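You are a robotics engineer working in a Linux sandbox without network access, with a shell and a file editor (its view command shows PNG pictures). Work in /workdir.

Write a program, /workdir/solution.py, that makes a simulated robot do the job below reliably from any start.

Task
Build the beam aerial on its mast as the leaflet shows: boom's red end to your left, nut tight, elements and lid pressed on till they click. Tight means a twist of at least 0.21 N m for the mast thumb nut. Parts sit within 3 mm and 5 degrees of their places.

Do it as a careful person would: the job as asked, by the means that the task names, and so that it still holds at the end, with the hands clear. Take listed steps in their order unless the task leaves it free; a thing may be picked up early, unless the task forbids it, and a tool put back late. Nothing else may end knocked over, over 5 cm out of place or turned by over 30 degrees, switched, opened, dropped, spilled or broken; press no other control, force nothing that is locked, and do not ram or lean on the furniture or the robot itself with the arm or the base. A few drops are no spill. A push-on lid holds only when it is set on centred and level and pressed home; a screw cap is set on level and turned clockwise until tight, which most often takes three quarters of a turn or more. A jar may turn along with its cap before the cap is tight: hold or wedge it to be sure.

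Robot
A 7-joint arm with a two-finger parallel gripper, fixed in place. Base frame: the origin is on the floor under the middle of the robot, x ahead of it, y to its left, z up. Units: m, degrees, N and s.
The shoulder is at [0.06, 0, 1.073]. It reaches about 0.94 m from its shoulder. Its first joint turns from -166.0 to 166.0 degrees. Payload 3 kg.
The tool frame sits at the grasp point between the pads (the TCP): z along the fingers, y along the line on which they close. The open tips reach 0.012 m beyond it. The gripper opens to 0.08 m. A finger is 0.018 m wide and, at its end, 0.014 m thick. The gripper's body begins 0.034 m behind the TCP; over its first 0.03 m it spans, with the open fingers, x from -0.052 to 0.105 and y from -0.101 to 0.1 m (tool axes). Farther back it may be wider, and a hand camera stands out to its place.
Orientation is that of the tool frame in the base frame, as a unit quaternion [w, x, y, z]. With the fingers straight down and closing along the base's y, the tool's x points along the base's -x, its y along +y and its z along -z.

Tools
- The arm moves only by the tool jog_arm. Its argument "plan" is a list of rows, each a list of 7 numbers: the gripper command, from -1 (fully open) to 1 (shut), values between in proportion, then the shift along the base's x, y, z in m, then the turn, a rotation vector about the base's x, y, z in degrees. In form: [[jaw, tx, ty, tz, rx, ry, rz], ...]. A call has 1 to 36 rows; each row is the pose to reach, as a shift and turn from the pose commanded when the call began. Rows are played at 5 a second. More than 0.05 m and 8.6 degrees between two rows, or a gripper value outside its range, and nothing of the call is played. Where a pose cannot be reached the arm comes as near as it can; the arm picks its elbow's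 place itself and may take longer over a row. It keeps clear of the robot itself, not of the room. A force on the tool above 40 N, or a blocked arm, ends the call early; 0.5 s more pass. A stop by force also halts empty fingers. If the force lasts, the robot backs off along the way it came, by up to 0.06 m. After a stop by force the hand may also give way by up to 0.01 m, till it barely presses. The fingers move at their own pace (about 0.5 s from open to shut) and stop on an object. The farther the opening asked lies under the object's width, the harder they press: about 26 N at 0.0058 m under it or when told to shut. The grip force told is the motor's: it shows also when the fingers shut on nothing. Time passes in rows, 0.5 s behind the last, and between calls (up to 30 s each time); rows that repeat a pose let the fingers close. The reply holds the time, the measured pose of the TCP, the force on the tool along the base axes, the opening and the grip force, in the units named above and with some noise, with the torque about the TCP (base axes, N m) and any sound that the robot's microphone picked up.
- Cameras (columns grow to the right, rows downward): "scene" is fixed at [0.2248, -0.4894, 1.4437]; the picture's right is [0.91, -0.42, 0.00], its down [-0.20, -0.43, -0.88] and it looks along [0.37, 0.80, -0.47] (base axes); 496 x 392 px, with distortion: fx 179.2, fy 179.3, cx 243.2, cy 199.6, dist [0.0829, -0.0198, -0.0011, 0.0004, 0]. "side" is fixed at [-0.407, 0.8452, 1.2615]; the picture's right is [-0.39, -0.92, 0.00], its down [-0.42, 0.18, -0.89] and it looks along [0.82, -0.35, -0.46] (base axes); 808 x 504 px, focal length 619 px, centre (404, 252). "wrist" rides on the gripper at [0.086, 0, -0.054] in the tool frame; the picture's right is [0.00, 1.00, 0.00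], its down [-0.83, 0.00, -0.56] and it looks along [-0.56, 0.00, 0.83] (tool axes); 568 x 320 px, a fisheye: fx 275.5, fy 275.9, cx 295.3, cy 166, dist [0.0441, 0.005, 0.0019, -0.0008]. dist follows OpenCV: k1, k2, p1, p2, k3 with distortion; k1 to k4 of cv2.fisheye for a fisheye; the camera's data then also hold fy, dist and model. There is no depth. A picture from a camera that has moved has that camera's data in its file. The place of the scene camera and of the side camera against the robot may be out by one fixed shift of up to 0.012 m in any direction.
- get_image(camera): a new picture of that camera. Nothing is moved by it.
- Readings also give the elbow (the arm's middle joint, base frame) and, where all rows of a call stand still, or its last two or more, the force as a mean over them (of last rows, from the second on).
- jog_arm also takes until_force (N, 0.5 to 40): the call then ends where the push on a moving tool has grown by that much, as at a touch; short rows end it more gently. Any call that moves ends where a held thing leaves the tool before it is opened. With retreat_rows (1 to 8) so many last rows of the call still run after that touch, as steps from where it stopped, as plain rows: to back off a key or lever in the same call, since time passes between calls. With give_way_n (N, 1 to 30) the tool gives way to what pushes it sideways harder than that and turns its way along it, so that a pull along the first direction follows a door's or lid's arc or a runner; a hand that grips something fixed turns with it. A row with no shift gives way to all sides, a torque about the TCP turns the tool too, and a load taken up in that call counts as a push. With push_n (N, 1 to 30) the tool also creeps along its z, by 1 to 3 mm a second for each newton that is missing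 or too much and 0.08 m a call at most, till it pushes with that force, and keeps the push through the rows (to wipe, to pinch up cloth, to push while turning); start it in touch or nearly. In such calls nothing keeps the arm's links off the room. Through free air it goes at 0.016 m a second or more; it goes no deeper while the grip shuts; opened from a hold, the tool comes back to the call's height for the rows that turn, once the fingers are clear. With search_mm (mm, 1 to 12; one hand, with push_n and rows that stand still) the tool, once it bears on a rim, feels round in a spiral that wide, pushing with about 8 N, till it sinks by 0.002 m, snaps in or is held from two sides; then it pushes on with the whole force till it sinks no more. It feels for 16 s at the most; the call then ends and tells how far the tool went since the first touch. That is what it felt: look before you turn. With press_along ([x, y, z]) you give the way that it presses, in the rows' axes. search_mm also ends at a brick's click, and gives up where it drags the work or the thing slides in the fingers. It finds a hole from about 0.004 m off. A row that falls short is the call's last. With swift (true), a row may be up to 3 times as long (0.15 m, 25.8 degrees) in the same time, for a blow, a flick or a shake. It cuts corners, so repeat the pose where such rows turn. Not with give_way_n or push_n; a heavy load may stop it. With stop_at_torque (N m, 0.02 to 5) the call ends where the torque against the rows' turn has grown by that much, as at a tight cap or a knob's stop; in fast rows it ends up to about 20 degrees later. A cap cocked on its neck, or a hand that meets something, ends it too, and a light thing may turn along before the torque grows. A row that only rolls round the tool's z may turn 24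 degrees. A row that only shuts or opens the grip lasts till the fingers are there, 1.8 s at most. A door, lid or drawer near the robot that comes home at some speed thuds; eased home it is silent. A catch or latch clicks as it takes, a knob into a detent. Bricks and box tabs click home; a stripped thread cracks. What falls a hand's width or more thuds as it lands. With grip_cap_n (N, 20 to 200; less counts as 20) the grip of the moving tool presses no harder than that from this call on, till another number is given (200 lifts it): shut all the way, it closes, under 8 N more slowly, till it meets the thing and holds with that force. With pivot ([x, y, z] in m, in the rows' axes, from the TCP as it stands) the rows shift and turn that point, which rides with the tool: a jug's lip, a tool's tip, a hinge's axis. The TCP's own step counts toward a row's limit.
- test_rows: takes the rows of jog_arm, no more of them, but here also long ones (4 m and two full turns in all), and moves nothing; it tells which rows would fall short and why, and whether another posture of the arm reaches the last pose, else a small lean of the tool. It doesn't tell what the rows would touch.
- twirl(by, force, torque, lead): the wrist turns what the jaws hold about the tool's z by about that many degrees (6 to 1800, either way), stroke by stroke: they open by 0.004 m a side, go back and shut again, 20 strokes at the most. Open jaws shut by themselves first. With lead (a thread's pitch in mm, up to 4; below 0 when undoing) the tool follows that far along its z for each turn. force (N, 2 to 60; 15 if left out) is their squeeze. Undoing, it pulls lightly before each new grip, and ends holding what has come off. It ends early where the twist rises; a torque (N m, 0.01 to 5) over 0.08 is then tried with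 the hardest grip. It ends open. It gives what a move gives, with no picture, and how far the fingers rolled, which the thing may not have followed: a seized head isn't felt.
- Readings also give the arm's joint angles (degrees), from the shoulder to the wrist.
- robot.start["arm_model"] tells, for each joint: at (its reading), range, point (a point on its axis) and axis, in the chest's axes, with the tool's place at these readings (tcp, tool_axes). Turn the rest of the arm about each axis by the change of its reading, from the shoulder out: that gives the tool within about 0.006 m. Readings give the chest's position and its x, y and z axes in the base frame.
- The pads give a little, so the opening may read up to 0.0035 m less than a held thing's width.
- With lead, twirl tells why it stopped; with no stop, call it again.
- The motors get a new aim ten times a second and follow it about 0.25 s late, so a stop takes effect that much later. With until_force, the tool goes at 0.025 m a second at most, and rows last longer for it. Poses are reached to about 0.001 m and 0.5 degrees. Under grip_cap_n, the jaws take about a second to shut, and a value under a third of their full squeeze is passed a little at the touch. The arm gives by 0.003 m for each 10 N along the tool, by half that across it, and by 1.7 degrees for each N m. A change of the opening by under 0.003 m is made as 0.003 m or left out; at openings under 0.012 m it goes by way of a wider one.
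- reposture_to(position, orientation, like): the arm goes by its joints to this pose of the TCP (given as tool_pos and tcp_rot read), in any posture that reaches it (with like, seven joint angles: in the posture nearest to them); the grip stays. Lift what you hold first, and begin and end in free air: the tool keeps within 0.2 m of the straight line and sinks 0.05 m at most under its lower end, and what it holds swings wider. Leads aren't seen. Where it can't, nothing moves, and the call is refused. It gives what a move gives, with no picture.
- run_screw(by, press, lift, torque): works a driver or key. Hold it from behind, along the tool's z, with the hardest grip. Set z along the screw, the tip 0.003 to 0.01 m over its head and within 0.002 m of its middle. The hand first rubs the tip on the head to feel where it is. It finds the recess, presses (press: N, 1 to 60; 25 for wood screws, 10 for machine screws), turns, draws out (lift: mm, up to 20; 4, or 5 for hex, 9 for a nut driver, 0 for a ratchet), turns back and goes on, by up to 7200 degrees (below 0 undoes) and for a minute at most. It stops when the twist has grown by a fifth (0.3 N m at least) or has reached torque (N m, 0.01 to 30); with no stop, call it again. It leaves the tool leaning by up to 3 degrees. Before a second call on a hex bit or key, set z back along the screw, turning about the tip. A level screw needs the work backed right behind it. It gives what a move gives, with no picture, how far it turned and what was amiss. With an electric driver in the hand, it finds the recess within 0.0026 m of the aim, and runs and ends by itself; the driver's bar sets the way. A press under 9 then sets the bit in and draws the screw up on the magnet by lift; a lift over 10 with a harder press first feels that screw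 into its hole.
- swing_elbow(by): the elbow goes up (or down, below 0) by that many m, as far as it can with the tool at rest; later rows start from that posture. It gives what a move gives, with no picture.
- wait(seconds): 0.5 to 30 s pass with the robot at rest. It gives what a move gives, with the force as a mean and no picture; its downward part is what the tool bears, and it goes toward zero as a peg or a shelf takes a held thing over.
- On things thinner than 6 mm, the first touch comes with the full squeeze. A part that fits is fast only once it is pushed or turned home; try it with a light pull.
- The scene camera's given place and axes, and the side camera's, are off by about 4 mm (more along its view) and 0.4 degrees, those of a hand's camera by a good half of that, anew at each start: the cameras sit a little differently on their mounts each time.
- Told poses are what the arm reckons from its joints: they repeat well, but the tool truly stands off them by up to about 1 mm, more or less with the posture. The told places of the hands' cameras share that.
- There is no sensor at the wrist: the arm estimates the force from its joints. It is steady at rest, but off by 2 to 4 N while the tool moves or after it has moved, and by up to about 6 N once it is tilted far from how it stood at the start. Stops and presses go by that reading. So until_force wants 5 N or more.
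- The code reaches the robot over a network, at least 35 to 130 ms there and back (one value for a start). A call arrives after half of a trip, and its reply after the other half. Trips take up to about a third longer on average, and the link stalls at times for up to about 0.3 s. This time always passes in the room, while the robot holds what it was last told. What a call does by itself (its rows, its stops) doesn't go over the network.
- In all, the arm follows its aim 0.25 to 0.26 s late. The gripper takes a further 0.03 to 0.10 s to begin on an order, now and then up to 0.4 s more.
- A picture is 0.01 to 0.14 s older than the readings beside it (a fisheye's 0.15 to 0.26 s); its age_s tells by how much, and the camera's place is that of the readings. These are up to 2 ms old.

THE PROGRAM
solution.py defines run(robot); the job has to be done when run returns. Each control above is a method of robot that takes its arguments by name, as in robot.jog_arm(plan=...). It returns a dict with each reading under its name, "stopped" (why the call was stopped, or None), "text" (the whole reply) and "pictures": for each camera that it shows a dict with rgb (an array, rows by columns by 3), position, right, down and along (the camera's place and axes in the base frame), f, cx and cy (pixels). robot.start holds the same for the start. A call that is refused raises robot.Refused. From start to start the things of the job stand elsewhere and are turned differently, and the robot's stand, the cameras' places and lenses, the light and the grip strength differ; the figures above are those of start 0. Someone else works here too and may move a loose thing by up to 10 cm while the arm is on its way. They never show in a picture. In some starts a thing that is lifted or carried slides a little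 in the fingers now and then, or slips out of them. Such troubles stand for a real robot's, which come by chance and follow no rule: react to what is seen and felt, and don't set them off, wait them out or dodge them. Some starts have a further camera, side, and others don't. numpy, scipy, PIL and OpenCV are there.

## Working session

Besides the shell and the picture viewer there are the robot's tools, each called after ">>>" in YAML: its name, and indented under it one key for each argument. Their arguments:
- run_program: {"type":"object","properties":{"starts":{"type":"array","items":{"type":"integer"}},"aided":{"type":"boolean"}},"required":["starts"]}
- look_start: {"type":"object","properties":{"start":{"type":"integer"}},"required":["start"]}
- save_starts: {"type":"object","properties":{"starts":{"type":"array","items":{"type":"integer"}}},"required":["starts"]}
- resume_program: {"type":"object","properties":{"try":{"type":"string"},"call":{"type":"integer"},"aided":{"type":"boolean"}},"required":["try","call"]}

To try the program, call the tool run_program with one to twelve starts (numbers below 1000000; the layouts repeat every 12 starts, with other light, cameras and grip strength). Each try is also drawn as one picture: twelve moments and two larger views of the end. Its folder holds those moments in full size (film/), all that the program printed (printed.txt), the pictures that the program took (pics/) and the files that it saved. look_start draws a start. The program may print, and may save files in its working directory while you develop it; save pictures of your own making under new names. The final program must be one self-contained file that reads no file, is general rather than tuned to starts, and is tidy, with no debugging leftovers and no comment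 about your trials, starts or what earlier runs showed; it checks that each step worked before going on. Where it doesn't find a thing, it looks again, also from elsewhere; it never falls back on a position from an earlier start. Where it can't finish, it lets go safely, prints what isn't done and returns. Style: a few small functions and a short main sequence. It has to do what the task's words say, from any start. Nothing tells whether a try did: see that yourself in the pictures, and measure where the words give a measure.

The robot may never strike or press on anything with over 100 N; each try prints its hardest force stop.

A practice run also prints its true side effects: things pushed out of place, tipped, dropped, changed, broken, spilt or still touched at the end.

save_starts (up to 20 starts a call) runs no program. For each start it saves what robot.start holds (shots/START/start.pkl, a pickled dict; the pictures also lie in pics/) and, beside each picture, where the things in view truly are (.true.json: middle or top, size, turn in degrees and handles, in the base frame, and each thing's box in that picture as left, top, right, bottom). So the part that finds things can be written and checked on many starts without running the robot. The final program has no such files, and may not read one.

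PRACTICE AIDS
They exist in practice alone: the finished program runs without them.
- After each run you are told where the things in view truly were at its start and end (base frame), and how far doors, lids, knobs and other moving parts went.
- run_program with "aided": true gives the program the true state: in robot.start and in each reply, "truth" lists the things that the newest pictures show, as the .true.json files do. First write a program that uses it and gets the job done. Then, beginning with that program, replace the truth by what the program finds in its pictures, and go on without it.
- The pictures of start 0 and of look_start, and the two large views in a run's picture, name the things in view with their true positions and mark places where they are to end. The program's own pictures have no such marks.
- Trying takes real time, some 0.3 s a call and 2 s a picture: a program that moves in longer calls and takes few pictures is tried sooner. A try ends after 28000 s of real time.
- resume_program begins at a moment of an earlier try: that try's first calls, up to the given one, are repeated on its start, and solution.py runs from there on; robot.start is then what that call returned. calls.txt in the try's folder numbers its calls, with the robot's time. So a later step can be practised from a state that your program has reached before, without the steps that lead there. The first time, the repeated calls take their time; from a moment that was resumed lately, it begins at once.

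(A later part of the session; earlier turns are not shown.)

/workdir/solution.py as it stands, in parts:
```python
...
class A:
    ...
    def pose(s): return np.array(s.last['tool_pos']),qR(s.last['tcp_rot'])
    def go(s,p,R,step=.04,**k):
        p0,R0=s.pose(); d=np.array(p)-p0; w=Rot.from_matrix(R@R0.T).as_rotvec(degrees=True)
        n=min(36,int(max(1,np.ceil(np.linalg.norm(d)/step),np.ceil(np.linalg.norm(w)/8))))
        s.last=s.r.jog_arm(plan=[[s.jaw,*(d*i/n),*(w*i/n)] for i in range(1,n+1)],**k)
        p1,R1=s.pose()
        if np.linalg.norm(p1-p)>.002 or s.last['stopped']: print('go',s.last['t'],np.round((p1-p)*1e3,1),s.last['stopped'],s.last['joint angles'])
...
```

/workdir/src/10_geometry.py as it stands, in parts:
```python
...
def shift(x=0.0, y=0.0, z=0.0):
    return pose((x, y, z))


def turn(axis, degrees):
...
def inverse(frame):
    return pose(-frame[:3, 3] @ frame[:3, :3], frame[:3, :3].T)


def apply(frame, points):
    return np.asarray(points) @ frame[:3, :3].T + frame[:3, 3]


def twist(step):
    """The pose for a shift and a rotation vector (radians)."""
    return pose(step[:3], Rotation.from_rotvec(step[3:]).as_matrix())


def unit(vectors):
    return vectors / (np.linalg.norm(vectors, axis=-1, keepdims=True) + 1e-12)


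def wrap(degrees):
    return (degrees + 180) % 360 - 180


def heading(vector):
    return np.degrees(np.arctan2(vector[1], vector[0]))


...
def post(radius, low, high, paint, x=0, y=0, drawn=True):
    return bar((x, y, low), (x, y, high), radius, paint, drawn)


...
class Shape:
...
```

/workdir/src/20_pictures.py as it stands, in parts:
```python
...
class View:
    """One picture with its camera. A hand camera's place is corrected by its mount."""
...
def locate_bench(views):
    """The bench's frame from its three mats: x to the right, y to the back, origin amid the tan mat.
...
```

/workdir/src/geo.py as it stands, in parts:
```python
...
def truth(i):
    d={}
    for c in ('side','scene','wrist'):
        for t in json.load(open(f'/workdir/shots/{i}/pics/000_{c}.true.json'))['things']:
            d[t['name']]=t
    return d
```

View /workdir/start0/pics/000_side.png

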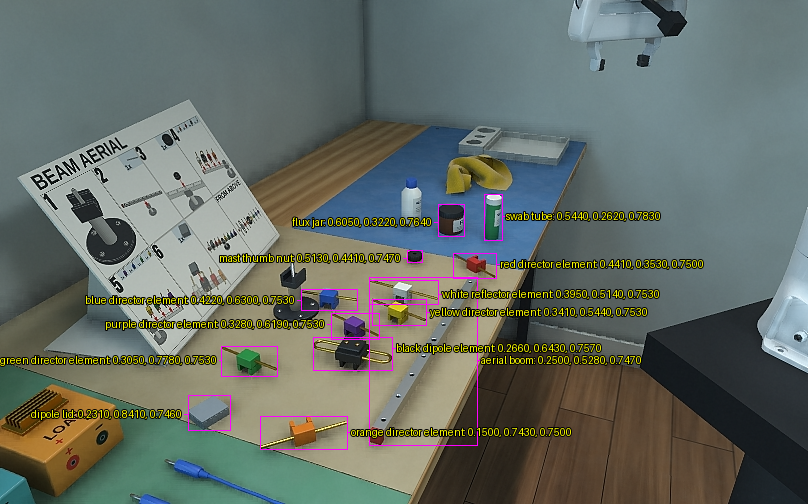

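View /workdir/v/a.png

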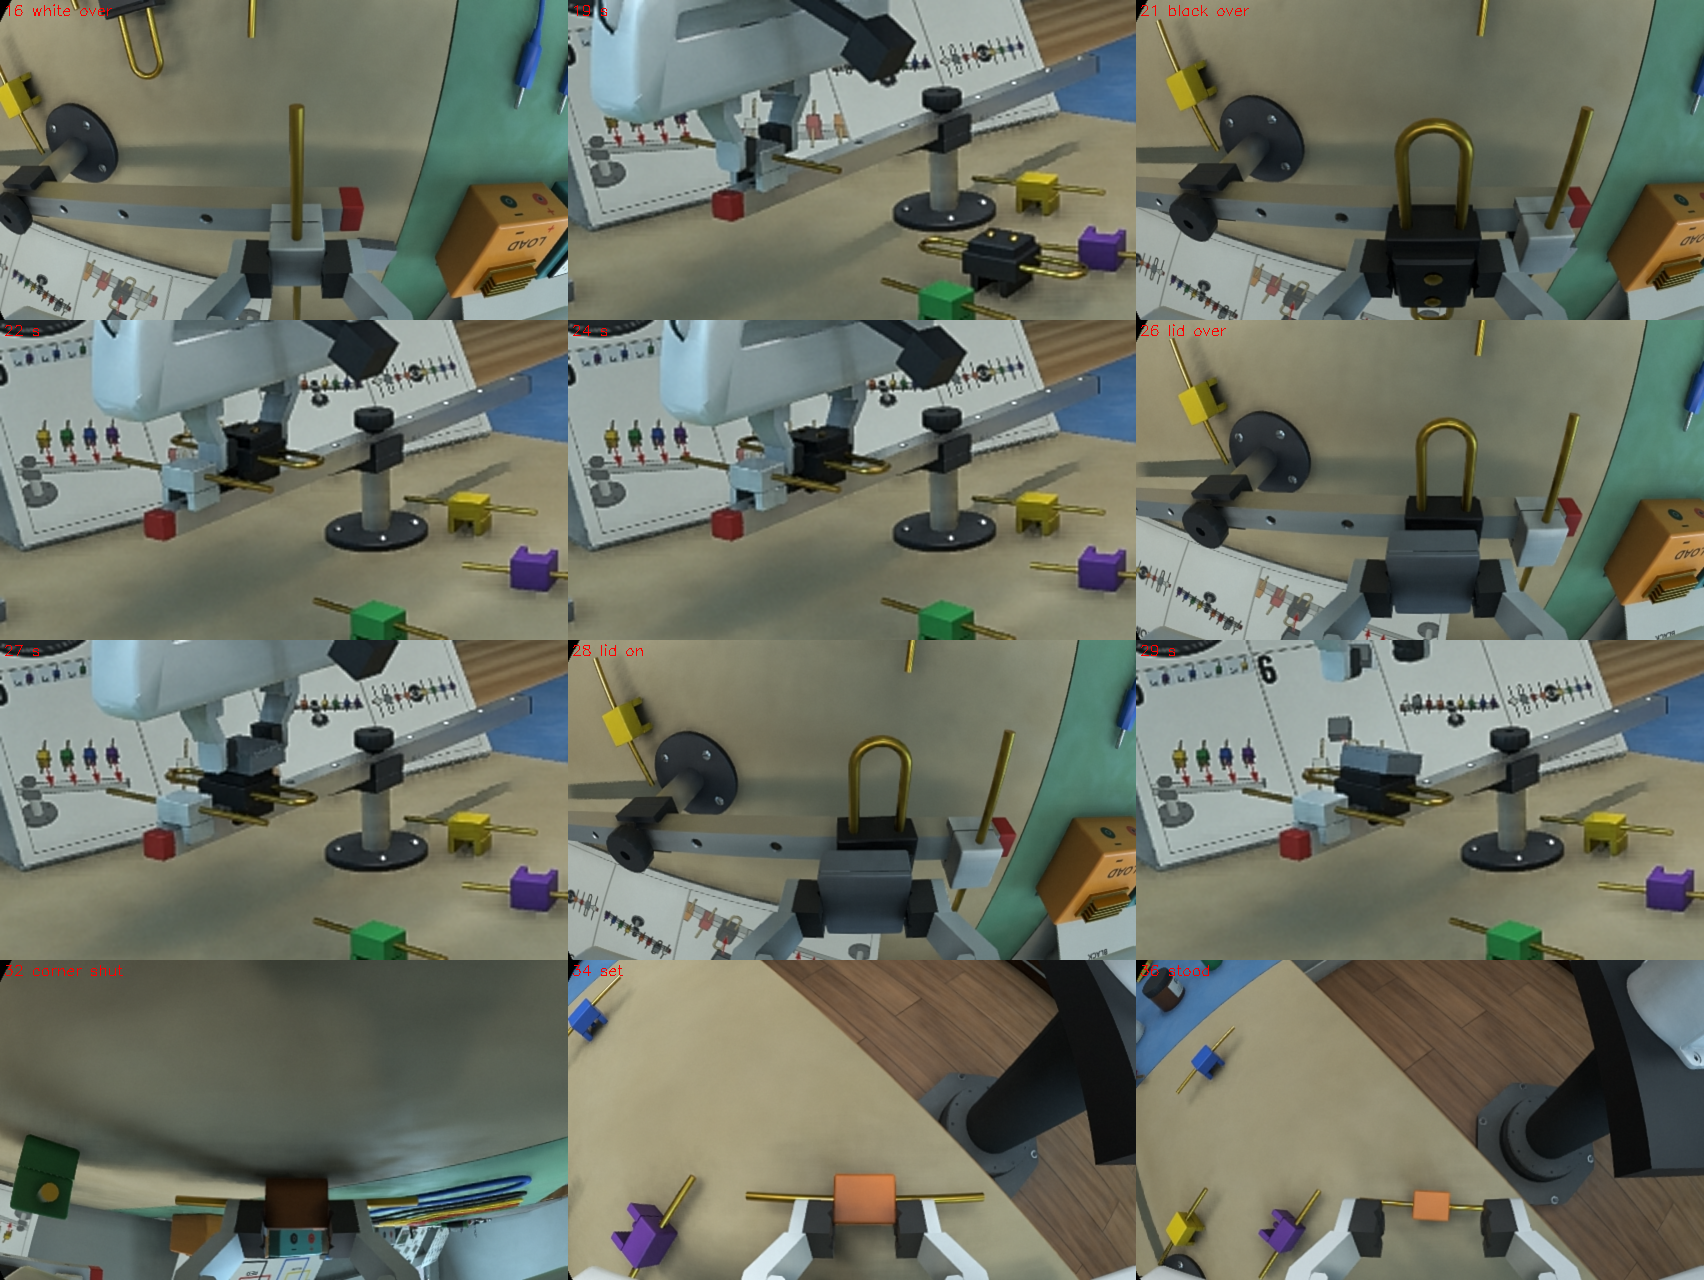

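```bash
cd /workdir; cat > /tmp/a.py <<'E'
import sys; sys.path.insert(0,'src')
from geo import *
np.set_printoptions(suppress=True,precision=3,linewidth=200)
for i in range(12):
    s=pickle.load(open(f'shots/{i}/start.pkl','rb'))
    if i==0: print(s.keys()); print(s['arm_model'])
    T=truth(i)
    print(i,s['chest position'],s['tool_pos'],s['tcp_rot'],s['joint angles'],[(k,v['centre'],v['size'],v['yaw'],v['tilt']) for k,v in T.items() if 'leaf' in k])
print(sorted({k for i in range(32) for k in truth(i)}))
E
python3 /tmp/a.py
```

```text
dict_keys(['stopped', 'text', 't', 'tool_pos', 'tcp_rot', 'wrist_force', 'wrist_torque', 'width', 'finger_force', 'joint angles', 'elbow', 'chest position', 'chest axes', 'pictures', 'arm_model'])
{'at': [18.27, -32.67, 1.5, 147.36, 0.85, 65.29, 19.14], 'range': [[-164.0, 164.0], [-99.0, 99.0], [-164.0, 164.0], [6.0, 174.0], [-164.0, 164.0], [-33.0, 179.0], [-209.0, 119.0]], 'point': [[0.06, 0.0, 0.0], [0.06, 0.0, 0.0], [-0.102, -0.0535, 0.266], [-0.0367, -0.0297, 0.3105], [0.3249, 0.0974, 0.225], [0.3249, 0.0974, 0.225], [0.4081, 0.1263, 0.1181]], 'axis': [[0.0, 0.0, 1.0], [-0.3135, 0.9496, 0.0], [-0.5126, -0.1693, 0.8418], [-0.3344, 0.9423, -0.0142], [0.8582, 0.2983, -0.4178], [-0.3286, 0.9445, -0.0006], [0.0004, -0.0005, -1.0]], 'slides': [False, False, False, False, False, False, False], 'tcp': [0.4081, 0.1262, 0.0181], 'tool_axes': [[-1.0, -0.0008, -0.0004], [-0.0008, 1.0, -0.0005], [0.0004, -0.0005, -1.0]]}
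0 [-0.0, -0.0001, 1.0731] [0.4081, 0.1263, 1.0912] [0.0, 0.0, 1.0, 0.0] [18.3, -32.7, 1.5, 147.4, 0.9, 65.3, 19.1] []
1 [-0.0001, 0.0, 1.073] [0.4093, 0.3017, 1.0262] [0.0, 0.0, 1.0, 0.0] [40.6, -11.6, 0.2, 138.7, 0.0, 52.9, 40.8] []
2 [-0.0001, -0.0001, 1.073] [0.1156, 0.456, 1.1151] [0.001, 0.0, 1.0, 0.0] [72.8, -17.3, 9.4, 130.5, 3.0, 66.6, 80.6] []
3 [-0.0001, 0.0, 1.0729] [0.4227, 0.2668, 1.0698] [0.0, 0.0, 1.0, 0.0] [35.1, -16.6, 1.2, 136.9, 0.4, 59.6, 36.0] []
4 [-0.0002, 0.0001, 1.0729] [-0.0039, 0.5139, 1.0213] [0.0, 0.0, 1.0, 0.0] [84.6, -1.8, 12.5, 128.5, 0.5, 53.3, 96.7] []
5 [-0.0, -0.0002, 1.0731] [0.3561, 0.356, 1.0741] [0.0, 0.0, 1.0, 0.0] [50.0, -14.5, 0.2, 134.2, 0.0, 60.3, 50.2] []
6 [0.0002, 0.0001, 1.0731] [0.2989, 0.4735, 1.0918] [0.0, 0.0, 1.0, 0.0] [61.2, -3.8, 2.0, 119.9, 0.1, 63.9, 63.1] []
7 [0.0001, -0.0, 1.0731] [0.398, 0.0601, 1.0375] [0.0, 0.0, 1.0, 0.001] [13.2, -35.1, -3.1, 157.2, -2.0, 57.9, 11.7] []
8 [0.0001, 0.0001, 1.0731] [0.3745, 0.4166, 1.0787] [0.001, 0.0, 1.0, 0.001] [52.1, -4.7, 0.8, 123.0, 0.1, 61.6, 52.9] []
9 [-0.0, -0.0001, 1.0731] [0.2253, 0.4862, 1.1038] [0.0, -0.001, 1.0, 0.0] [70.0, -7.2, 1.1, 122.0, 0.2, 65.2, 71.0] []
10 [-0.0003, -0.0, 1.0731] [-0.0125, 0.4102, 1.032] [-0.001, -0.001, 1.0, 0.0] [60.9, -25.3, 37.9, 145.5, 18.4, 56.3, 85.5] []
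11 [-0.0, 0.0, 1.0729] [0.4274, 0.2905, 1.1212] [0.0, 0.0, 1.0, 0.0] [36.7, -15.6, 1.5, 128.2, 0.5, 67.4, 38.0] []
['aerial boom', 'alcohol bottle', 'black dipole element', 'black test lead', 'black test plug', 'blue director element', 'blue test lead', 'blue test plug', 'dipole lid', 'flux jar', 'green director element', 'mast thumb nut', 'orange director element', 'purple director element', 'red director element', 'swab tube', 'white reflector element', 'yellow director element']
```

```bash
cd /workdir; python3 -c "
import pickle,numpy as np
np.set_printoptions(suppress=True,precision=4,linewidth=200)
for f in ('v/fit6.pkl','v/mast6.pkl'):
    d=pickle.load(open(f,'rb'))
    def show(x,ind=''):
        if isinstance(x,dict): print(ind,{k:(round(float(v),2) if np.isscalar(v) and not isinstance(v,str) else '...') for k,v in x.items()}); [show(v,ind+' ') for v in x.values() if isinstance(v,dict)]
        elif isinstance(x,(list,tuple)): [show(y,ind+' ') for y in x]
        else: print(ind,np.array(x).ravel()[[3,7,11]] if np.size(x)==16 else x)
    show(d)
"; cat runs/007_start6/printed.txt | cut -c1-250 | head -90
```

```text
  [-0.0002  0.0002 -0.0048]
    {'a': -194.2, 'b': 196.3, 'red': -202.54, 'w': 7.8, 'h': 15.0, 'r': 1.85, 'rc': 2.78, 'h0': -173.83, 'h1': -128.1, 'h2': -85.94, 'h3': -42.0, 'h4': 41.9, 'h5': 84.01, 'h6': 130.42, 'h7': 176.77}
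    [0.3999 0.2167 0.74  ]
    {'L': 50.0, 'bx': 9.64, 'by': 12.28, 'top': 24.35, 'leg': 10.55, 'inner': 7.8, 'lo': 12.5, 'rz': 18.75, 'rr': 1.81, 'lx': 9.83}
    [0.4108 0.3914 0.74  ]
    {'L': 50.0, 'bx': 9.64, 'by': 12.28, 'top': 24.35, 'leg': 10.55, 'inner': 7.8, 'lo': 12.5, 'rz': 18.75, 'rr': 1.81, 'lx': 9.83}
    [0.316  0.4422 0.75  ]
    {'bx': 15.54, 'by': 18.61, 'top': 24.94, 'leg': 10.63, 'inner': 7.52, 'lo': 12.15, 'rz': 18.66, 'rr': 1.83, 'lx': 8.82, 'cx': 13.14, 'cy': 15.91, 'ctop': 30.44, 'rx': 9.0, 'L': 48.0, 'sy': 8.02, 'sr': 2.97}
    [0.4657 0.3497 0.74  ]
    {'bx': 15.94, 'by': 19.04, 'h': 11.71}
    [0.5148 0.6226 0.74  ]
    {'r': 13.61, 'h': 10.43, 'hr': 2.95}
    [0.7018 0.3074 0.74  ]
    {'R': 37.0, 't': 5.0, 'r': 10.0, 'z0': 55.0, 'z1': 65.0, 'z2': 77.0, 'sx': 18.0, 'sy': 12.0, 'si': 8.0, 'sr': 3.0, 'top': 95.0}
    [0.5979 0.3677 0.74  ]
  {'R': 35.77, 't': 4.53, 'r': 9.95, 'z0': 50.6, 'z1': 59.11, 'z2': 70.61, 'sx': 15.55, 'sy': 12.85, 'si': 7.92, 'sr': 2.85, 'top': 85.21}
  [0.6039 0.3648 0.74  ]
at 9.6 [110.1  26.8  14.9] [1.2, -1.9, -0.5] [0.18, -0.01, -0.09] 0.0451 0.1  {}
shut 10.8 [110.1  26.7  14.9] [1.3, -2.1, -0.6] [0.23, -0.01, -0.11] 0.0269 37.9  {}
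lifted 12.2 [109.8  26.7 140.2] [-0.1, -1.1, -0.8] [0.13, -0.16, 0.04] 0.0269 37.4  {}
at 26.9 [ -68.9 -250.6   14.3] [0.9, -1.6, 0.7] [0.1, -0.01, 0.0] 0.0298 0.1  {}
shut 28.0 [ -68.8 -250.8   14.2] [0.4, -0.7, 0.7] [0.09, 0.0, -0.07] 0.0147 38.2  {}
lifted 29.6 [ -68.9 -250.7  139.7] [2.4, -0.4, -1.8] [-0.04, 0.21, -0.11] 0.0147 38.0  {}
over 36.6 [-29.4   0.3 103.7] [2.3, -0.6, -1.6] [0.14, 0.19, 0.13] 0.0147 38.1  {}
go 39.1 [0.3 0.1 2.9] None [44.2, 38.4, -8.2, 103.7, 8.4, 38.5, -103.7]
down 39.1 [-29.8   0.3  73.9] [-0.4, -1.9, 4.4] [-0.09, 0.05, 0.04] 0.0147 38.4  {}
go 44.0 [-0.7  0.2 -2.3] None [44.2, 29.5, -8.6, 104.2, 5.8, 46.7, -102.0]
at 53.2 [  44.6 -150.3   14.8] [2.1, -0.5, 0.3] [-0.06, 0.25, 0.01] 0.0448 0.1  {}
shut 54.3 [  44.6 -150.4   14.7] [1.9, -0.6, 0.4] [-0.06, 0.24, 0.0] 0.0269 38.4  {}
lifted 55.7 [  44.1 -150.7  140.3] [0.3, -0.8, -1.5] [-0.05, 0.02, -0.15] 0.0269 38.1  {}
over 62.4 [ -0.3   0.4 104.3] [2.7, -0.1, -0.6] [-0.07, 0.28, 0.0] 0.0269 38.1  {}
go 63.9 [ 0.2 -0.2 10.8] stopped in row 4: the force on the tool changed by as much as was asked; the commanded pose now lies on the row's line, as far along as the tool got [52.8, 38.1, -20.8, 102.1, 18.9, 43.4, -23.0]
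down 63.9 [ 0.3 -0.  99.8] [0.6, -1.3, 1.7] [0.03, 0.14, 0.09] 0.0269 38.1 stopped in row 4: the force on the tool changed by as much as was asked; the commanded pos {}
twirl 127.5 [ 0.4  0.4 97.1] [0.3, -0.6, -0.5] [0.17, 0.13, 0.02] 0.0422 0.0  {'fingers rolled': 1040.0, 'strokes': 7}
twirl 187.9 [-0.1  0.3 95.3] [0.1, -1.5, -0.3] [0.19, -0.04, -0.01] 0.0429 0.0  {'fingers rolled': 900.0, 'strokes': 6}
twirl 235.0 [ 0.4 -0.6 94.2] [0.8, -0.2, 0.3] [0.07, 0.12, 0.05] 0.0422 0.0 the twist at the wrist rose to the torque asked for {'fingers rolled': 426.0, 'strokes': 5}
at 245.5 [ 111.4 -152.    26.3] [2.1, -1.2, -0.4] [-0.03, 0.31, 0.1] 0.0342 0.1  {}
shut 246.7 [ 111.3 -151.7   26.8] [3.0, 0.7, -0.8] [-0.18, 0.25, 0.03] 0.0192 37.5  {}
lifted 247.9 [ 110.4 -151.7  139.9] [2.1, -0.8, -2.5] [0.14, 0.06, 0.01] 0.0192 37.7  {}
over 254.1 [-173.3   -0.1  103.8] [1.5, 0.0, -0.5] [-0.1, 0.2, 0.05] 0.0192 38.3  {}
go 255.6 [ 0.6 -0.5 11.7] stopped in row 4: the force on the tool changed by as much as was asked; the commanded pose now lies on the row's line, as far along as the tool got [34.8, 35.6, 15.3, 105.4, -13.4, 40.9, 12.6]
down 255.6 [-173.2    0.1   98.7] [2.9, -1.5, 1.2] [0.02, 0.2, 0.04] 0.0192 37.8 stopped in row 4: the force on the tool changed by as much as was asked; the commanded pos {}
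push 257.9 [-173.2    0.1   98.7] [2.7, -1.9, 2.7] [0.01, 0.23, 0.05] 0.0192 38.2  {}
push 259.1 [-173.2    0.1   98.7] [1.5, -3.1, 6.7] [0.01, 0.24, 0.05] 0.0192 37.9  {}
push 260.3 [-173.2    0.1   98.7] [2.8, -1.3, 7.8] [0.01, 0.19, 0.07] 0.0192 38.1  {}
push 261.5 [-173.2    0.2   98.7] [-1.1, -4.9, 12.6] [0.0, 0.15, 0.03] 0.0192 38.0  {}
push 262.6 [-173.2    0.2   98.7] [0.4, -3.5, 13.9] [0.0, 0.16, 0.01] 0.0192 38.0  {}
push 263.8 [-173.2    0.3   98.6] [-0.6, -4.8, 17.9] [-0.01, 0.19, 0.03] 0.0192 37.9  {}
push 265.0 [-173.2    0.4   98.6] [-1.3, -5.5, 19.8] [-0.05, 0.18, 0.02] 0.0192 38.2  {}
push 266.2 [-173.2    0.5   98.6] [-2.5, -6.6, 23.7] [-0.07, 0.2, 0.04] 0.0192 37.8  {}
push 267.3 [-173.2    0.6   98.5] [-3.0, -7.3, 25.6] [-0.07, 0.23, 0.03] 0.0192 38.5  {}
push 268.5 [-173.     0.8   98.4] [-4.1, -8.6, 29.6] [-0.1, 0.25, 0.01] 0.0192 38.6  {}
go 274.2 [ -1.6  -1.  -15.5] None [33.9, 30.6, 16.6, 105.8, -11.7, 45.1, 11.8]
at 280.5 [ -85.6 -107.4   24.9] [2.1, -0.8, -0.8] [-0.04, 0.2, -0.04] 0.0461 0.1  {}
shut 281.6 [ -85.6 -107.4   24.9] [2.0, -1.4, -0.8] [0.04, 0.23, -0.06] 0.031 37.7  {}
lifted 282.8 [ -85.6 -107.2  139.7] [0.2, -0.8, -0.6] [-0.05, -0.01, 0.04] 0.031 37.9  {}
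over 287.9 [-127.3    0.8  103.2] [0.6, -1.3, -0.6] [0.09, -0.11, -0.09] 0.031 38.2  {}
go 289.3 [-0.1  0.3 14.7] stopped in row 4: the force on the tool changed by as much as was asked; the commanded pose now lies on the row's line, as far along as the tool got [30.9, 35.2, 15.2, 105.8, -13.5, 40.8, 8.4]
down 289.3 [-128.3    0.1   99.7] [1.9, -2.0, 0.6] [0.16, 0.18, 0.02] 0.031 37.5 stopped in row 4: the force on the tool changed by as much as was asked; the commanded pos {}
push 291.6 [-128.3    0.1   99.7] [1.8, -1.8, 2.5] [0.18, 0.16, 0.02] 0.031 37.2  {}
push 292.8 [-128.2    0.1   99.6] [0.9, -3.0, 6.3] [0.07, 0.27, 0.02] 0.031 38.5  {}
push 294.0 [-128.1    0.1   99.6] [0.3, -3.6, 8.2] [0.08, 0.26, 0.02] 0.031 38.1  {}
push 295.1 [-128.1    0.1   99.6] [-0.9, -4.9, 12.4] [0.09, 0.3, 0.02] 0.031 38.0  {}
push 296.3 [-128.1    0.1   99.6] [-1.5, -5.6, 14.2] [0.1, 0.29, 0.03] 0.031 38.4  {}
push 297.5 [-128.1    0.3   99.5] [-2.8, -6.7, 18.1] [0.08, 0.29, 0.03] 0.031 37.9  {}
push 298.7 [-128.1    0.4   99.5] [-3.4, -7.6, 20.3] [0.08, 0.3, 0.04] 0.031 37.2  {}
push 299.8 [-128.2    0.5   99.5] [-4.6, -8.7, 24.2] [0.07, 0.31, 0.01] 0.031 37.0  {}
push 301.0 [-128.1    0.7   99.5] [-4.9, -9.1, 25.8] [0.07, 0.33, 0.05] 0.031 37.5  {}
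push 302.2 [-127.7    2.    96.4] [2.0, -1.9, 2.5] [0.03, 0.28, -0.01] 0.031 37.5 stopped in row 3: the force on the tool passed its limit at 40 N (the readings are from af {}
at 314.7 [-244.3  119.4   14.4] [1.0, 0.3, 1.6] [0.0, 0.08, -0.05] 0.0461 0.0  {}
shut 315.9 [-244.3  119.4   14.3] [1.3, 0.3, 1.4] [0.01, 0.08, -0.05] 0.0314 38.2  {}
lifted 317.3 [-244.2  119.4  139.6] [1.6, 1.1, -1.1] [-0.17, 0.1, -0.07] 0.0314 37.5  {}
over 323.6 [-127.5   -0.4  113.5] [0.6, -0.7, -0.3] [-0.01, -0.02, -0.04] 0.0314 38.3  {}
go 324.8 [ 0.1 -0.3 12.8] stopped in row 3: the force on the tool changed by as much as was asked; the commanded pose now lies on the row's line, as far along as the tool got [31.8, 33.7, 14.3, 105.9, -12.3, 42.0, 7.8]
down 324.8 [-127.7   -0.1  111.8] [0.9, -1.3, 0.4] [0.07, 0.03, -0.1] 0.0314 37.8 stopped in row 3: the force on the tool changed by as much as was asked; the commanded pos {}
push 327.1 [-127.8   -0.1  111.4] [2.5, -0.8, 3.8] [0.09, 0.21, 0.06] 0.0314 38.0  {}
push 328.3 [-127.6    0.2  111.1] [2.2, -0.3, 6.5] [0.16, 0.29, 0.1] 0.0314 38.0  {}
push 329.5 [-128.     0.1  110.8] [2.4, 0.0, 7.2] [0.1, 0.34, 0.09] 0.0314 38.2  {}
push 330.7 [-127.7    0.3  110.6] [1.7, -0.8, 9.8] [0.25, 0.4, 0.13] 0.0314 38.2  {}
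push 331.8 [-127.6    0.6  110.2] [0.8, -0.9, 13.0] [0.24, 0.44, 0.13] 0.0314 37.7  {}
push 333.0 [-127.6    1.2  110.1] [1.6, -2.3, 15.6] [0.24, 0.49, 0.13] 0.0314 37.6  {}
push 334.2 [-127.4    1.4  110. ] [1.4, -1.1, 17.2] [0.25, 0.54, 0.14] 0.0314 38.4  {}
push 335.4 [-127.4    1.6  109.9] [1.2, -3.2, 21.1] [0.27, 0.57, 0.11] 0.0314 38.6  {}
go 339.5 [ -1.6  -1.6 -11.8] None [30.7, 28.1, 15.8, 105.5, -10.1, 48.2, 6.3]
shut 351.0 [-238.1 -166.5   22.2] [1.7, -1.2, 1.3] [0.07, 0.17, 0.25] 0.024 38.0  {}
set 359.1 [ -92.6 -238.6   30. ] [2.3, 0.5, 2.5] [-0.06, -0.05, -0.18] 0.024 38.1  {}
```

```bash
cd /workdir; cat > src/30_models.py <<'E'


# ---------------------------------------------------------------- models (mm)

SIDES = (-1, 1)


def element_shape(paint, length):
    """A saddle that straddles the boom (which runs along x), with its rod and its peg."""
    legs = [box(9.8, (s * 7.9, s * 12.4), (0, 10.7), paint) for s in SIDES]
    rod = bar((0, -length / 2, 18.8), (0, length / 2, 18.8), 1.8, 'brass')
    return Shape([box(9.8, 12.4, (10.7, 24.6), paint), *legs, rod, post(2.2, 3, 11, paint, drawn=False)])


def dipole_shape():
    bend = [(9 * np.cos(a), 48.7 + 9 * np.sin(a)) for a in np.linspace(0, np.pi, 5)]
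    solids = [box(15.7, 18.7, (10.7, 24.9), 'black'), box(13.2, 16, (24.9, 30.5), 'black')]
    for s in SIDES:
        solids += [box(15.6, (s * 7.8, s * 12.3), (0, 10.7), 'black'), post(3, 30.5, 34, 'brass', y=8 * s),
                   bar((9 * s, -48.7, 18.7), (9 * s, 48.7, 18.7), 1.8, 'brass')]
        solids += [bar((a[0], s * a[1], 18.7), (b[0], s * b[1], 18.7), 1.8, 'brass', drawn=False)
                   for a, b in zip(bend, bend[1:])]
    return Shape(solids)


def mast_shape():
    walls = [box(15.6, (s * 7.9, s * 12.9), (59, 70.7), 'black') for s in SIDES]
    return Shape([post(35.8, 0, 4.6, 'black'), post(10, 4.6, 50.7, 'metal'), box(15.6, 12.9, (50.7, 59), 'black'),
                  *walls, post(2.9, 59, 85.3, 'metal')])


def hand_shape(opening):
    """The hand in the tool frame; the first two solids are the pads."""
    face = opening / 2 / MM
    pads = [box(9, (s * face, s * (face + 14)), (-8, 12), 'hand') for s in SIDES]
    shanks = [box(10, (s * (face + 3), s * (face + out)), span, 'hand')
              for s in SIDES for out, span in ((19, (-14, -7)), (26, (-34, -14)))]
    body = [box(24, 102, (-46, -34), 'hand'), box(32, 102, (-130, -46), 'hand'), box((-52, -29), 17, (-84, -44), 'hand'),
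            box((0, 70), (-95, 0), (-155, -110), 'hand'), post(48, -270, -105, 'hand')]
    camera = [box(15, 14, 12, 'hand', shift(0.0915, 0, -0.066) @ turn('y', -34)), bar((85, 0, -72), (30, 0, -93), 8, 'hand')]
    return Shape(pads + shanks + body + camera, step=6 * MM)
E
cat > src/50_arm.py <<'E'


# ---------------------------------------------------------------- the arm

SHOULDER = np.array([0.06, 0.0, 1.073])
UPPER_ARM, FOREARM, FOREARM_DIP = 0.3266, 0.3928, np.radians(12.1)
DOWN = pose(axes=np.diag([-1.0, 1.0, -1.0]))
CAMERA = shift(0.086, 0, -0.054) @ turn('y', -34.2)


def attitude(yaw, tilt):
    """The tool looking along that heading, its fingers leaning forward by the tilt."""
    return turn('z', yaw) @ DOWN @ turn('y', tilt)


def posture(tool):
    """With the elbow up: the wrist's place, the last joint's angle, and the slack (below 0: out of reach)."""
    x, y, z, place = tool[:3].T
    flange = place - 0.2069 * z
    forearm = unit((flange - SHOULDER) * (1, 1, 0) - 0.2 * UP)
    for _ in range(5):
        crank = unit(forearm - (forearm @ z) * z)
        span = flange - 0.088 * crank - SHOULDER
        reach = np.linalg.norm(span)
        corner = np.arccos(min(1, (FOREARM ** 2 + reach ** 2 - UPPER_ARM ** 2) / (2 * FOREARM * reach)))
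        pitch = np.arcsin(span[2] / reach) - corner - FOREARM_DIP
        forearm = unit(span * (1, 1, 0)) * np.cos(pitch) + UP * np.sin(pitch)
    roll = wrap(np.degrees(np.arctan2(crank @ y, -crank @ x)) + 45) - 45
    bend = np.degrees(np.arccos(forearm @ z))
    outward = crank @ np.cross(np.cross(UP, forearm), forearm)
    slack = min((0.708 - reach) / 0.04, (reach - 0.27) / 0.04, (bend - 14) / 12, (158 - abs(roll + 45)) / 20,
                (0.3 - outward) / 0.3)
    return SHOULDER + span, roll, slack


def between(start, end, step, angle):
    """Poses along a straight move, turning the way round that the last joint can go."""
    (wrist_a, roll_a, _), (wrist_b, roll_b, _) = posture(start), posture(end)
    yaw = wrap(heading(wrist_b - SHOULDER) - heading(wrist_a - SHOULDER)) - (roll_b - roll_a)
    plain = heading(end[:3, 1]) - heading(start[:3, 1])
    yaw += wrap(plain - yaw)
    lean = Rotation.from_matrix((inverse(start) @ turn('z', -yaw) @ end)[:3, :3]).as_rotvec()
    way = end[:3, 3] - start[:3, 3]
    count = int(np.ceil(max(np.linalg.norm(way) / step, (abs(yaw) + np.degrees(np.linalg.norm(lean))) / angle, 1)))
    return [pose(start[:3, 3] + f * way, (turn('z', f * yaw) @ start @ twist([0, 0, 0, *(f * lean)]))[:3, :3])
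            for f in np.arange(1, count + 1) / count]


class Arm:
    def __init__(self, robot):
        self.robot, self.opening = robot, 0.08
        self.note(robot.start)

    def note(self, reply):
        self.reply = reply
        self.tool = pose(reply['tool_pos'], Rotation.from_quat(np.roll(reply['tcp_rot'], -1)).as_matrix())
        return reply

    def jog(self, steps, **options):
        jaw = float(np.clip(1 - self.opening / 0.04, -1, 1))
        return self.note(self.robot.jog_arm(plan=[[jaw, *map(float, step)] for step in steps], **options))

    def move(self, *goals, step=0.04, **options):
        """Go through these poses in straight lines."""
        path = [self.tool]
        for goal in goals:
            path += between(path[-1], goal, step, 6.5) + [goal]
        path = path[1:-1]
        while path:
            count = next((i for i, p in enumerate(path) if i == 36 or gap(p, self.tool)[1] > 120), len(path))
            self.jog([(*(p[:3, 3] - self.tool[:3, 3]),
                       *Rotation.from_matrix(p[:3, :3] @ self.tool[:3, :3].T).as_rotvec(degrees=True))
                      for p in path[:count]], **options)
            if self.reply['stopped']:
                return
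            path = path[count:]

    def picture(self, camera='wrist'):
        return View(self.robot.get_image(camera=camera)['pictures'][camera])
E
cat > src/dev_tail.py <<'E'


# ---- development only: record all calls
import pickle as _pickle, traceback as _tb
np.set_printoptions(suppress=True, precision=4, linewidth=200)
class _Rec:
    def __init__(s, robot):
        s._r = robot; s.start = robot.start; s.Refused = robot.Refused; s._f = open('log.pkl', 'wb'); s._n = 0
        _pickle.dump(('start', {}, robot.start), s._f)
    def __getattr__(s, name):
        def call(**k):
            r = getattr(s._r, name)(**k); s._n += 1
            _pickle.dump((name, k, r), s._f); s._f.flush(); return r
        return call
_run = run
def run(robot):
    _run(_Rec(robot))
E
cat > build.sh <<'E'
#!/bin/bash
# build.sh [final] [extra files]: concatenates src/NN_*.py into solution.py; without "final" the recorder is appended
cd /workdir
if [ "$1" = final ]; then cat src/[0-9][0-9]_*.py > solution.py; else cat src/[0-9][0-9]_*.py "$@" src/dev_tail.py > solution.py; fi
python3 -m py_compile solution.py && wc -l solution.py
E
chmod +x build.sh
cat > src/x_survey.py <<'E'


def run(robot):
    arm = Arm(robot)
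    bench, q = locate_bench([View(p) for p in robot.start['pictures'].values()])
    print('bench', bench[:3, 3], heading(bench[:3, 0]), q)
    for u, v, dist, yaw, tilt in ((0, -.13, .38, 0, 20), (-.19, -.10, .29, 25, 10), (-.15, .05, .31, 0, 0), (.15, .05, .31, 0, 0), (.21, -.10, .29, -25, 10), (0.0, -.10, .27, -75, 10), (0, -.10, .27, 75, 10), (0, -.03, .2, 20, 5)):
        target = apply(bench, (u, v, 0))
        cam = pose(target, (attitude(heading(bench[:3, 1]) + yaw, tilt) @ CAMERA)[:3, :3]) @ shift(z=-dist)
        tool = cam @ inverse(CAMERA)
        while posture(tool)[2] < 0.3:
            tool = pose(-0.01 * unit((tool[:3, 3] - SHOULDER) * (1, 1, 0))) @ tool
        arm.move(tool)
        arm.note(robot.wait(seconds=0.5))
        arm.picture()
        w, roll, slack = posture(arm.tool)
        print(round(arm.reply['t']), np.round((arm.tool - tool)[:3, 3] / MM, 1), round(roll), round(slack, 1), arm.reply['joint angles'], arm.reply['stopped'])
    arm.picture('scene')
E
./build.sh src/x_survey.py
cat > /tmp/a.py <<'E'
exec(open('/workdir/solution.py').read())
import pickle
for i in range(12):
    s=pickle.load(open(f'/workdir/shots/{i}/start.pkl','rb'))
    class R: start=s
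    a=Arm(R); print(posture(a.tool), s['joint angles'])
for t in (-40,-20,0,20,40,60):
  for y in (0,90,180): print(t,y,posture(shift(.6,0,.76)@attitude(y,t)))
E
python3 /tmp/a.py
```

```text
434 solution.py
(array([0.3254, 0.0963, 1.2981]), np.float64(19.94212715125093), np.float64(2.26418439436599)) [18.3, -32.7, 1.5, 147.4, 0.9, 65.3, 19.1]
(array([0.3427, 0.2442, 1.2331]), np.float64(40.81807316790923), np.float64(2.6037544992003974)) [40.6, -11.6, 0.2, 138.7, 0.0, 52.9, 40.8]
(array([0.1047, 0.3686, 1.322 ]), np.float64(83.13943023911526), np.float64(1.4930284880442373)) [72.8, -17.3, 9.4, 130.5, 3.0, 66.6, 80.6]
(array([0.3518, 0.2147, 1.2767]), np.float64(36.337982494211985), np.float64(2.452170425567825)) [35.1, -16.6, 1.2, 136.9, 0.4, 59.6, 36.0]
(array([0.007 , 0.4266, 1.2282]), np.float64(97.08796368354774), np.float64(0.7956018158226129)) [84.6, -1.8, 12.5, 128.5, 0.5, 53.3, 96.7]
(array([0.2998, 0.2883, 1.281 ]), np.float64(50.24829468761902), np.float64(2.433792711841466)) [50.0, -14.5, 0.2, 134.2, 0.0, 60.3, 50.2]
(array([0.2593, 0.3949, 1.2987]), np.float64(63.22719878312432), np.float64(2.317353042532626)) [61.2, -3.8, 2.0, 119.9, 0.1, 63.9, 63.1]
(array([0.3113, 0.0445, 1.2444]), np.float64(9.961431593628305), np.float64(0.9355982840353827)) [13.2, -35.1, -3.1, 157.2, -2.0, 57.9, 11.7]
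(array([0.3211, 0.3459, 1.2854]), np.float64(52.96904171494515), np.float64(2.3976677329879412)) [52.1, -4.7, 0.8, 123.0, 0.1, 61.6, 52.9]
(array([0.197 , 0.4029, 1.3107]), np.float64(71.10822032410368), np.float64(2.0945889837948157)) [70.0, -7.2, 1.1, 122.0, 0.2, 65.2, 71.0]
(array([0.003 , 0.3235, 1.2389]), np.float64(99.7877457876915), np.float64(0.6606127106154247)) [60.9, -25.3, 37.9, 145.5, 18.4, 56.3, 85.5]
(array([0.3584, 0.2359, 1.3281]), np.float64(38.333116952981015), np.float64(2.181796909791271)) [36.7, -15.6, 1.5, 128.2, 0.5, 67.4, 38.0]
-40 0 (array([0.5344, 0.    , 0.9751]), np.float64(-180.0), np.float64(-0.3100645464361355))
-40 90 (array([ 0.5505, -0.0773,  0.9653]), np.float64(-145.76483837117974), np.float64(1.5191127568976204))
-40 180 (array([ 0.6656, -0.    ,  0.9751]), np.float64(-180.0), np.float64(1.15))
-20 0 (array([0.4465, 0.    , 0.9243]), np.float64(0.0), np.float64(-0.26697216185343714))
-20 90 (array([ 0.5317, -0.0186,  0.9734]), np.float64(-129.10821841806475), np.float64(1.436540470756059))
-20 180 (array([ 0.5881, -0.    ,  0.9845]), np.float64(-180.0), np.float64(1.15))
0 0 (array([0.512 , 0.    , 0.9669]), np.float64(0.0), np.float64(0.5728054299545168))
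0 90 (array([0.512 , 0.    , 0.9669]), np.float64(-90.0), np.float64(0.5728054299545168))
0 180 (array([0.512 , 0.    , 0.9669]), np.float64(-180.0), np.float64(0.5728054299545168))
20 0 (array([0.5881, 0.    , 0.9845]), np.float64(0.0), np.float64(2.080595582024701))
20 90 (array([0.5317, 0.0186, 0.9734]), np.float64(-50.89178158193525), np.float64(1.4365404707560598))
20 180 (array([ 0.4465, -0.    ,  0.9243]), np.float64(-180.0), np.float64(-0.26697216185343714))
40 0 (array([0.6656, 0.    , 0.9751]), np.float64(0.0), np.float64(1.3627257795307455))
40 90 (array([0.5505, 0.0773, 0.9653]), np.float64(-34.235161628820265), np.float64(1.5191127568976204))
40 180 (array([ 0.5344, -0.    ,  0.9751]), np.float64(0.0), np.float64(-0.3100645464361355))
60 0 (array([0.7352, 0.    , 0.9397]), np.float64(0.0), np.float64(0.05302948659464642))
60 90 (array([0.5607, 0.1398, 0.9316]), np.float64(-26.508390532012697), np.float64(1.2315081987961263))
60 180 (array([0.4648, 0.    , 0.9397]), np.float64(0.0), np.float64(0.49409033155479226))
```

```bash
cd /workdir; python3 - <<'E'
s=open('src/50_arm.py').read()
a=s.index('def attitude'); b=s.index('def between')
s=s[:a]+'''def attitude(yaw, tilt):
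    """The tool with its camera looking along that heading; a tilt above 0 raises the camera."""
    return turn('z', yaw) @ DOWN @ turn('y', tilt)


def posture(tool):
    """With the elbow up: the wrist's place, the last joint's angle, and the slack (below 0: out of reach)."""
    x, y, z, place = tool[:3].T
    flange = place - 0.2069 * z - SHOULDER
    crank = unit(flange * (1, 1, 0))
    for _ in range(4):
        span = flange - 0.088 * crank
        reach, ahead = np.linalg.norm(span), unit(span * (1, 1, 0))
        corner = np.arccos(min(1, (FOREARM ** 2 + reach ** 2 - UPPER_ARM ** 2) / (2 * FOREARM * reach)))
        pitch = np.arcsin(span[2] / reach) - corner - FOREARM_DIP
        forearm, back = ahead * np.cos(pitch) + UP * np.sin(pitch), UP * np.cos(pitch) - ahead * np.sin(pitch)
        crank = forearm + max(0, 0.2 + back @ z) * back
        crank = unit(crank - (crank @ z) * z)
    roll = wrap(np.degrees(np.arctan2(crank @ y, -crank @ x)) + 45) - 45
    bend = np.degrees(np.arctan2(-back @ z, forearm @ z))
    sway = np.degrees(np.arcsin(abs(ahead[0] * z[1] - ahead[1] * z[0])))
    slack = min((0.708 - reach) / 0.04, (reach - 0.26) / 0.04, (bend + 8 - 0.3 * sway) / 20, (156 - abs(roll + 45)) / 20)
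    return SHOULDER + span, roll, slack


'''+s[b:]
open('src/50_arm.py','w').write(s)
E
sed -i 's/while posture(tool)\[2\] < 0.3:/while np.linalg.norm(posture(tool)[0] - SHOULDER) > 0.69:/' src/x_survey.py
./build.sh src/x_survey.py; python3 /tmp/a.py | tail -18
```

```text
434 solution.py
-40 0 (array([0.3996, 0.    , 0.8619]), np.float64(-180.0), np.float64(-1.730915598100129))
-40 90 (array([ 0.5512, -0.0769,  0.9656]), np.float64(-145.73132505919997), np.float64(1.4665956869109036))
-40 180 (array([ 0.6656, -0.    ,  0.9751]), np.float64(-180.0), np.float64(1.05))
-20 0 (array([0.4465, 0.    , 0.9243]), np.float64(0.0), np.float64(-0.13981670288275092))
-20 90 (array([ 0.5323, -0.0179,  0.9737]), np.float64(-129.0787316008192), np.float64(1.3291776424917872))
-20 180 (array([ 0.5881, -0.    ,  0.9845]), np.float64(-180.0), np.float64(1.05))
0 0 (array([0.512 , 0.    , 0.9669]), np.float64(0.0), np.float64(1.4436832579727108))
0 90 (array([0.512 , 0.    , 0.9669]), np.float64(-90.0), np.float64(1.4436832579727108))
0 180 (array([0.512 , 0.    , 0.9669]), np.float64(-180.0), np.float64(1.05))
20 0 (array([0.5881, 0.    , 0.9845]), np.float64(0.0), np.float64(2.9511293774590808))
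20 90 (array([0.5323, 0.0179, 0.9737]), np.float64(-50.9212683991808), np.float64(1.3291776424917872))
20 180 (array([ 0.4465, -0.    ,  0.9243]), np.float64(-180.0), np.float64(-0.13981670288275094))
40 0 (array([0.6656, 0.    , 0.9751]), np.float64(0.0), np.float64(2.3637597787702))
40 90 (array([0.5512, 0.0769, 0.9656]), np.float64(-34.268674940800054), np.float64(1.4665956869109043))
40 180 (array([ 0.3996, -0.    ,  0.8619]), np.float64(3.1036506698001176e-11), np.float64(-1.7309155981001403))
60 0 (array([0.7352, 0.    , 0.9397]), np.float64(0.0), np.float64(0.49447016431111157))
60 90 (array([0.5614, 0.1396, 0.9319]), np.float64(-26.533790140610705), np.float64(2.0858309502042247))
60 180 (array([0.4648, 0.    , 0.9397]), np.float64(-2.5579538487363607e-13), np.float64(-1.9556863209845734))
```

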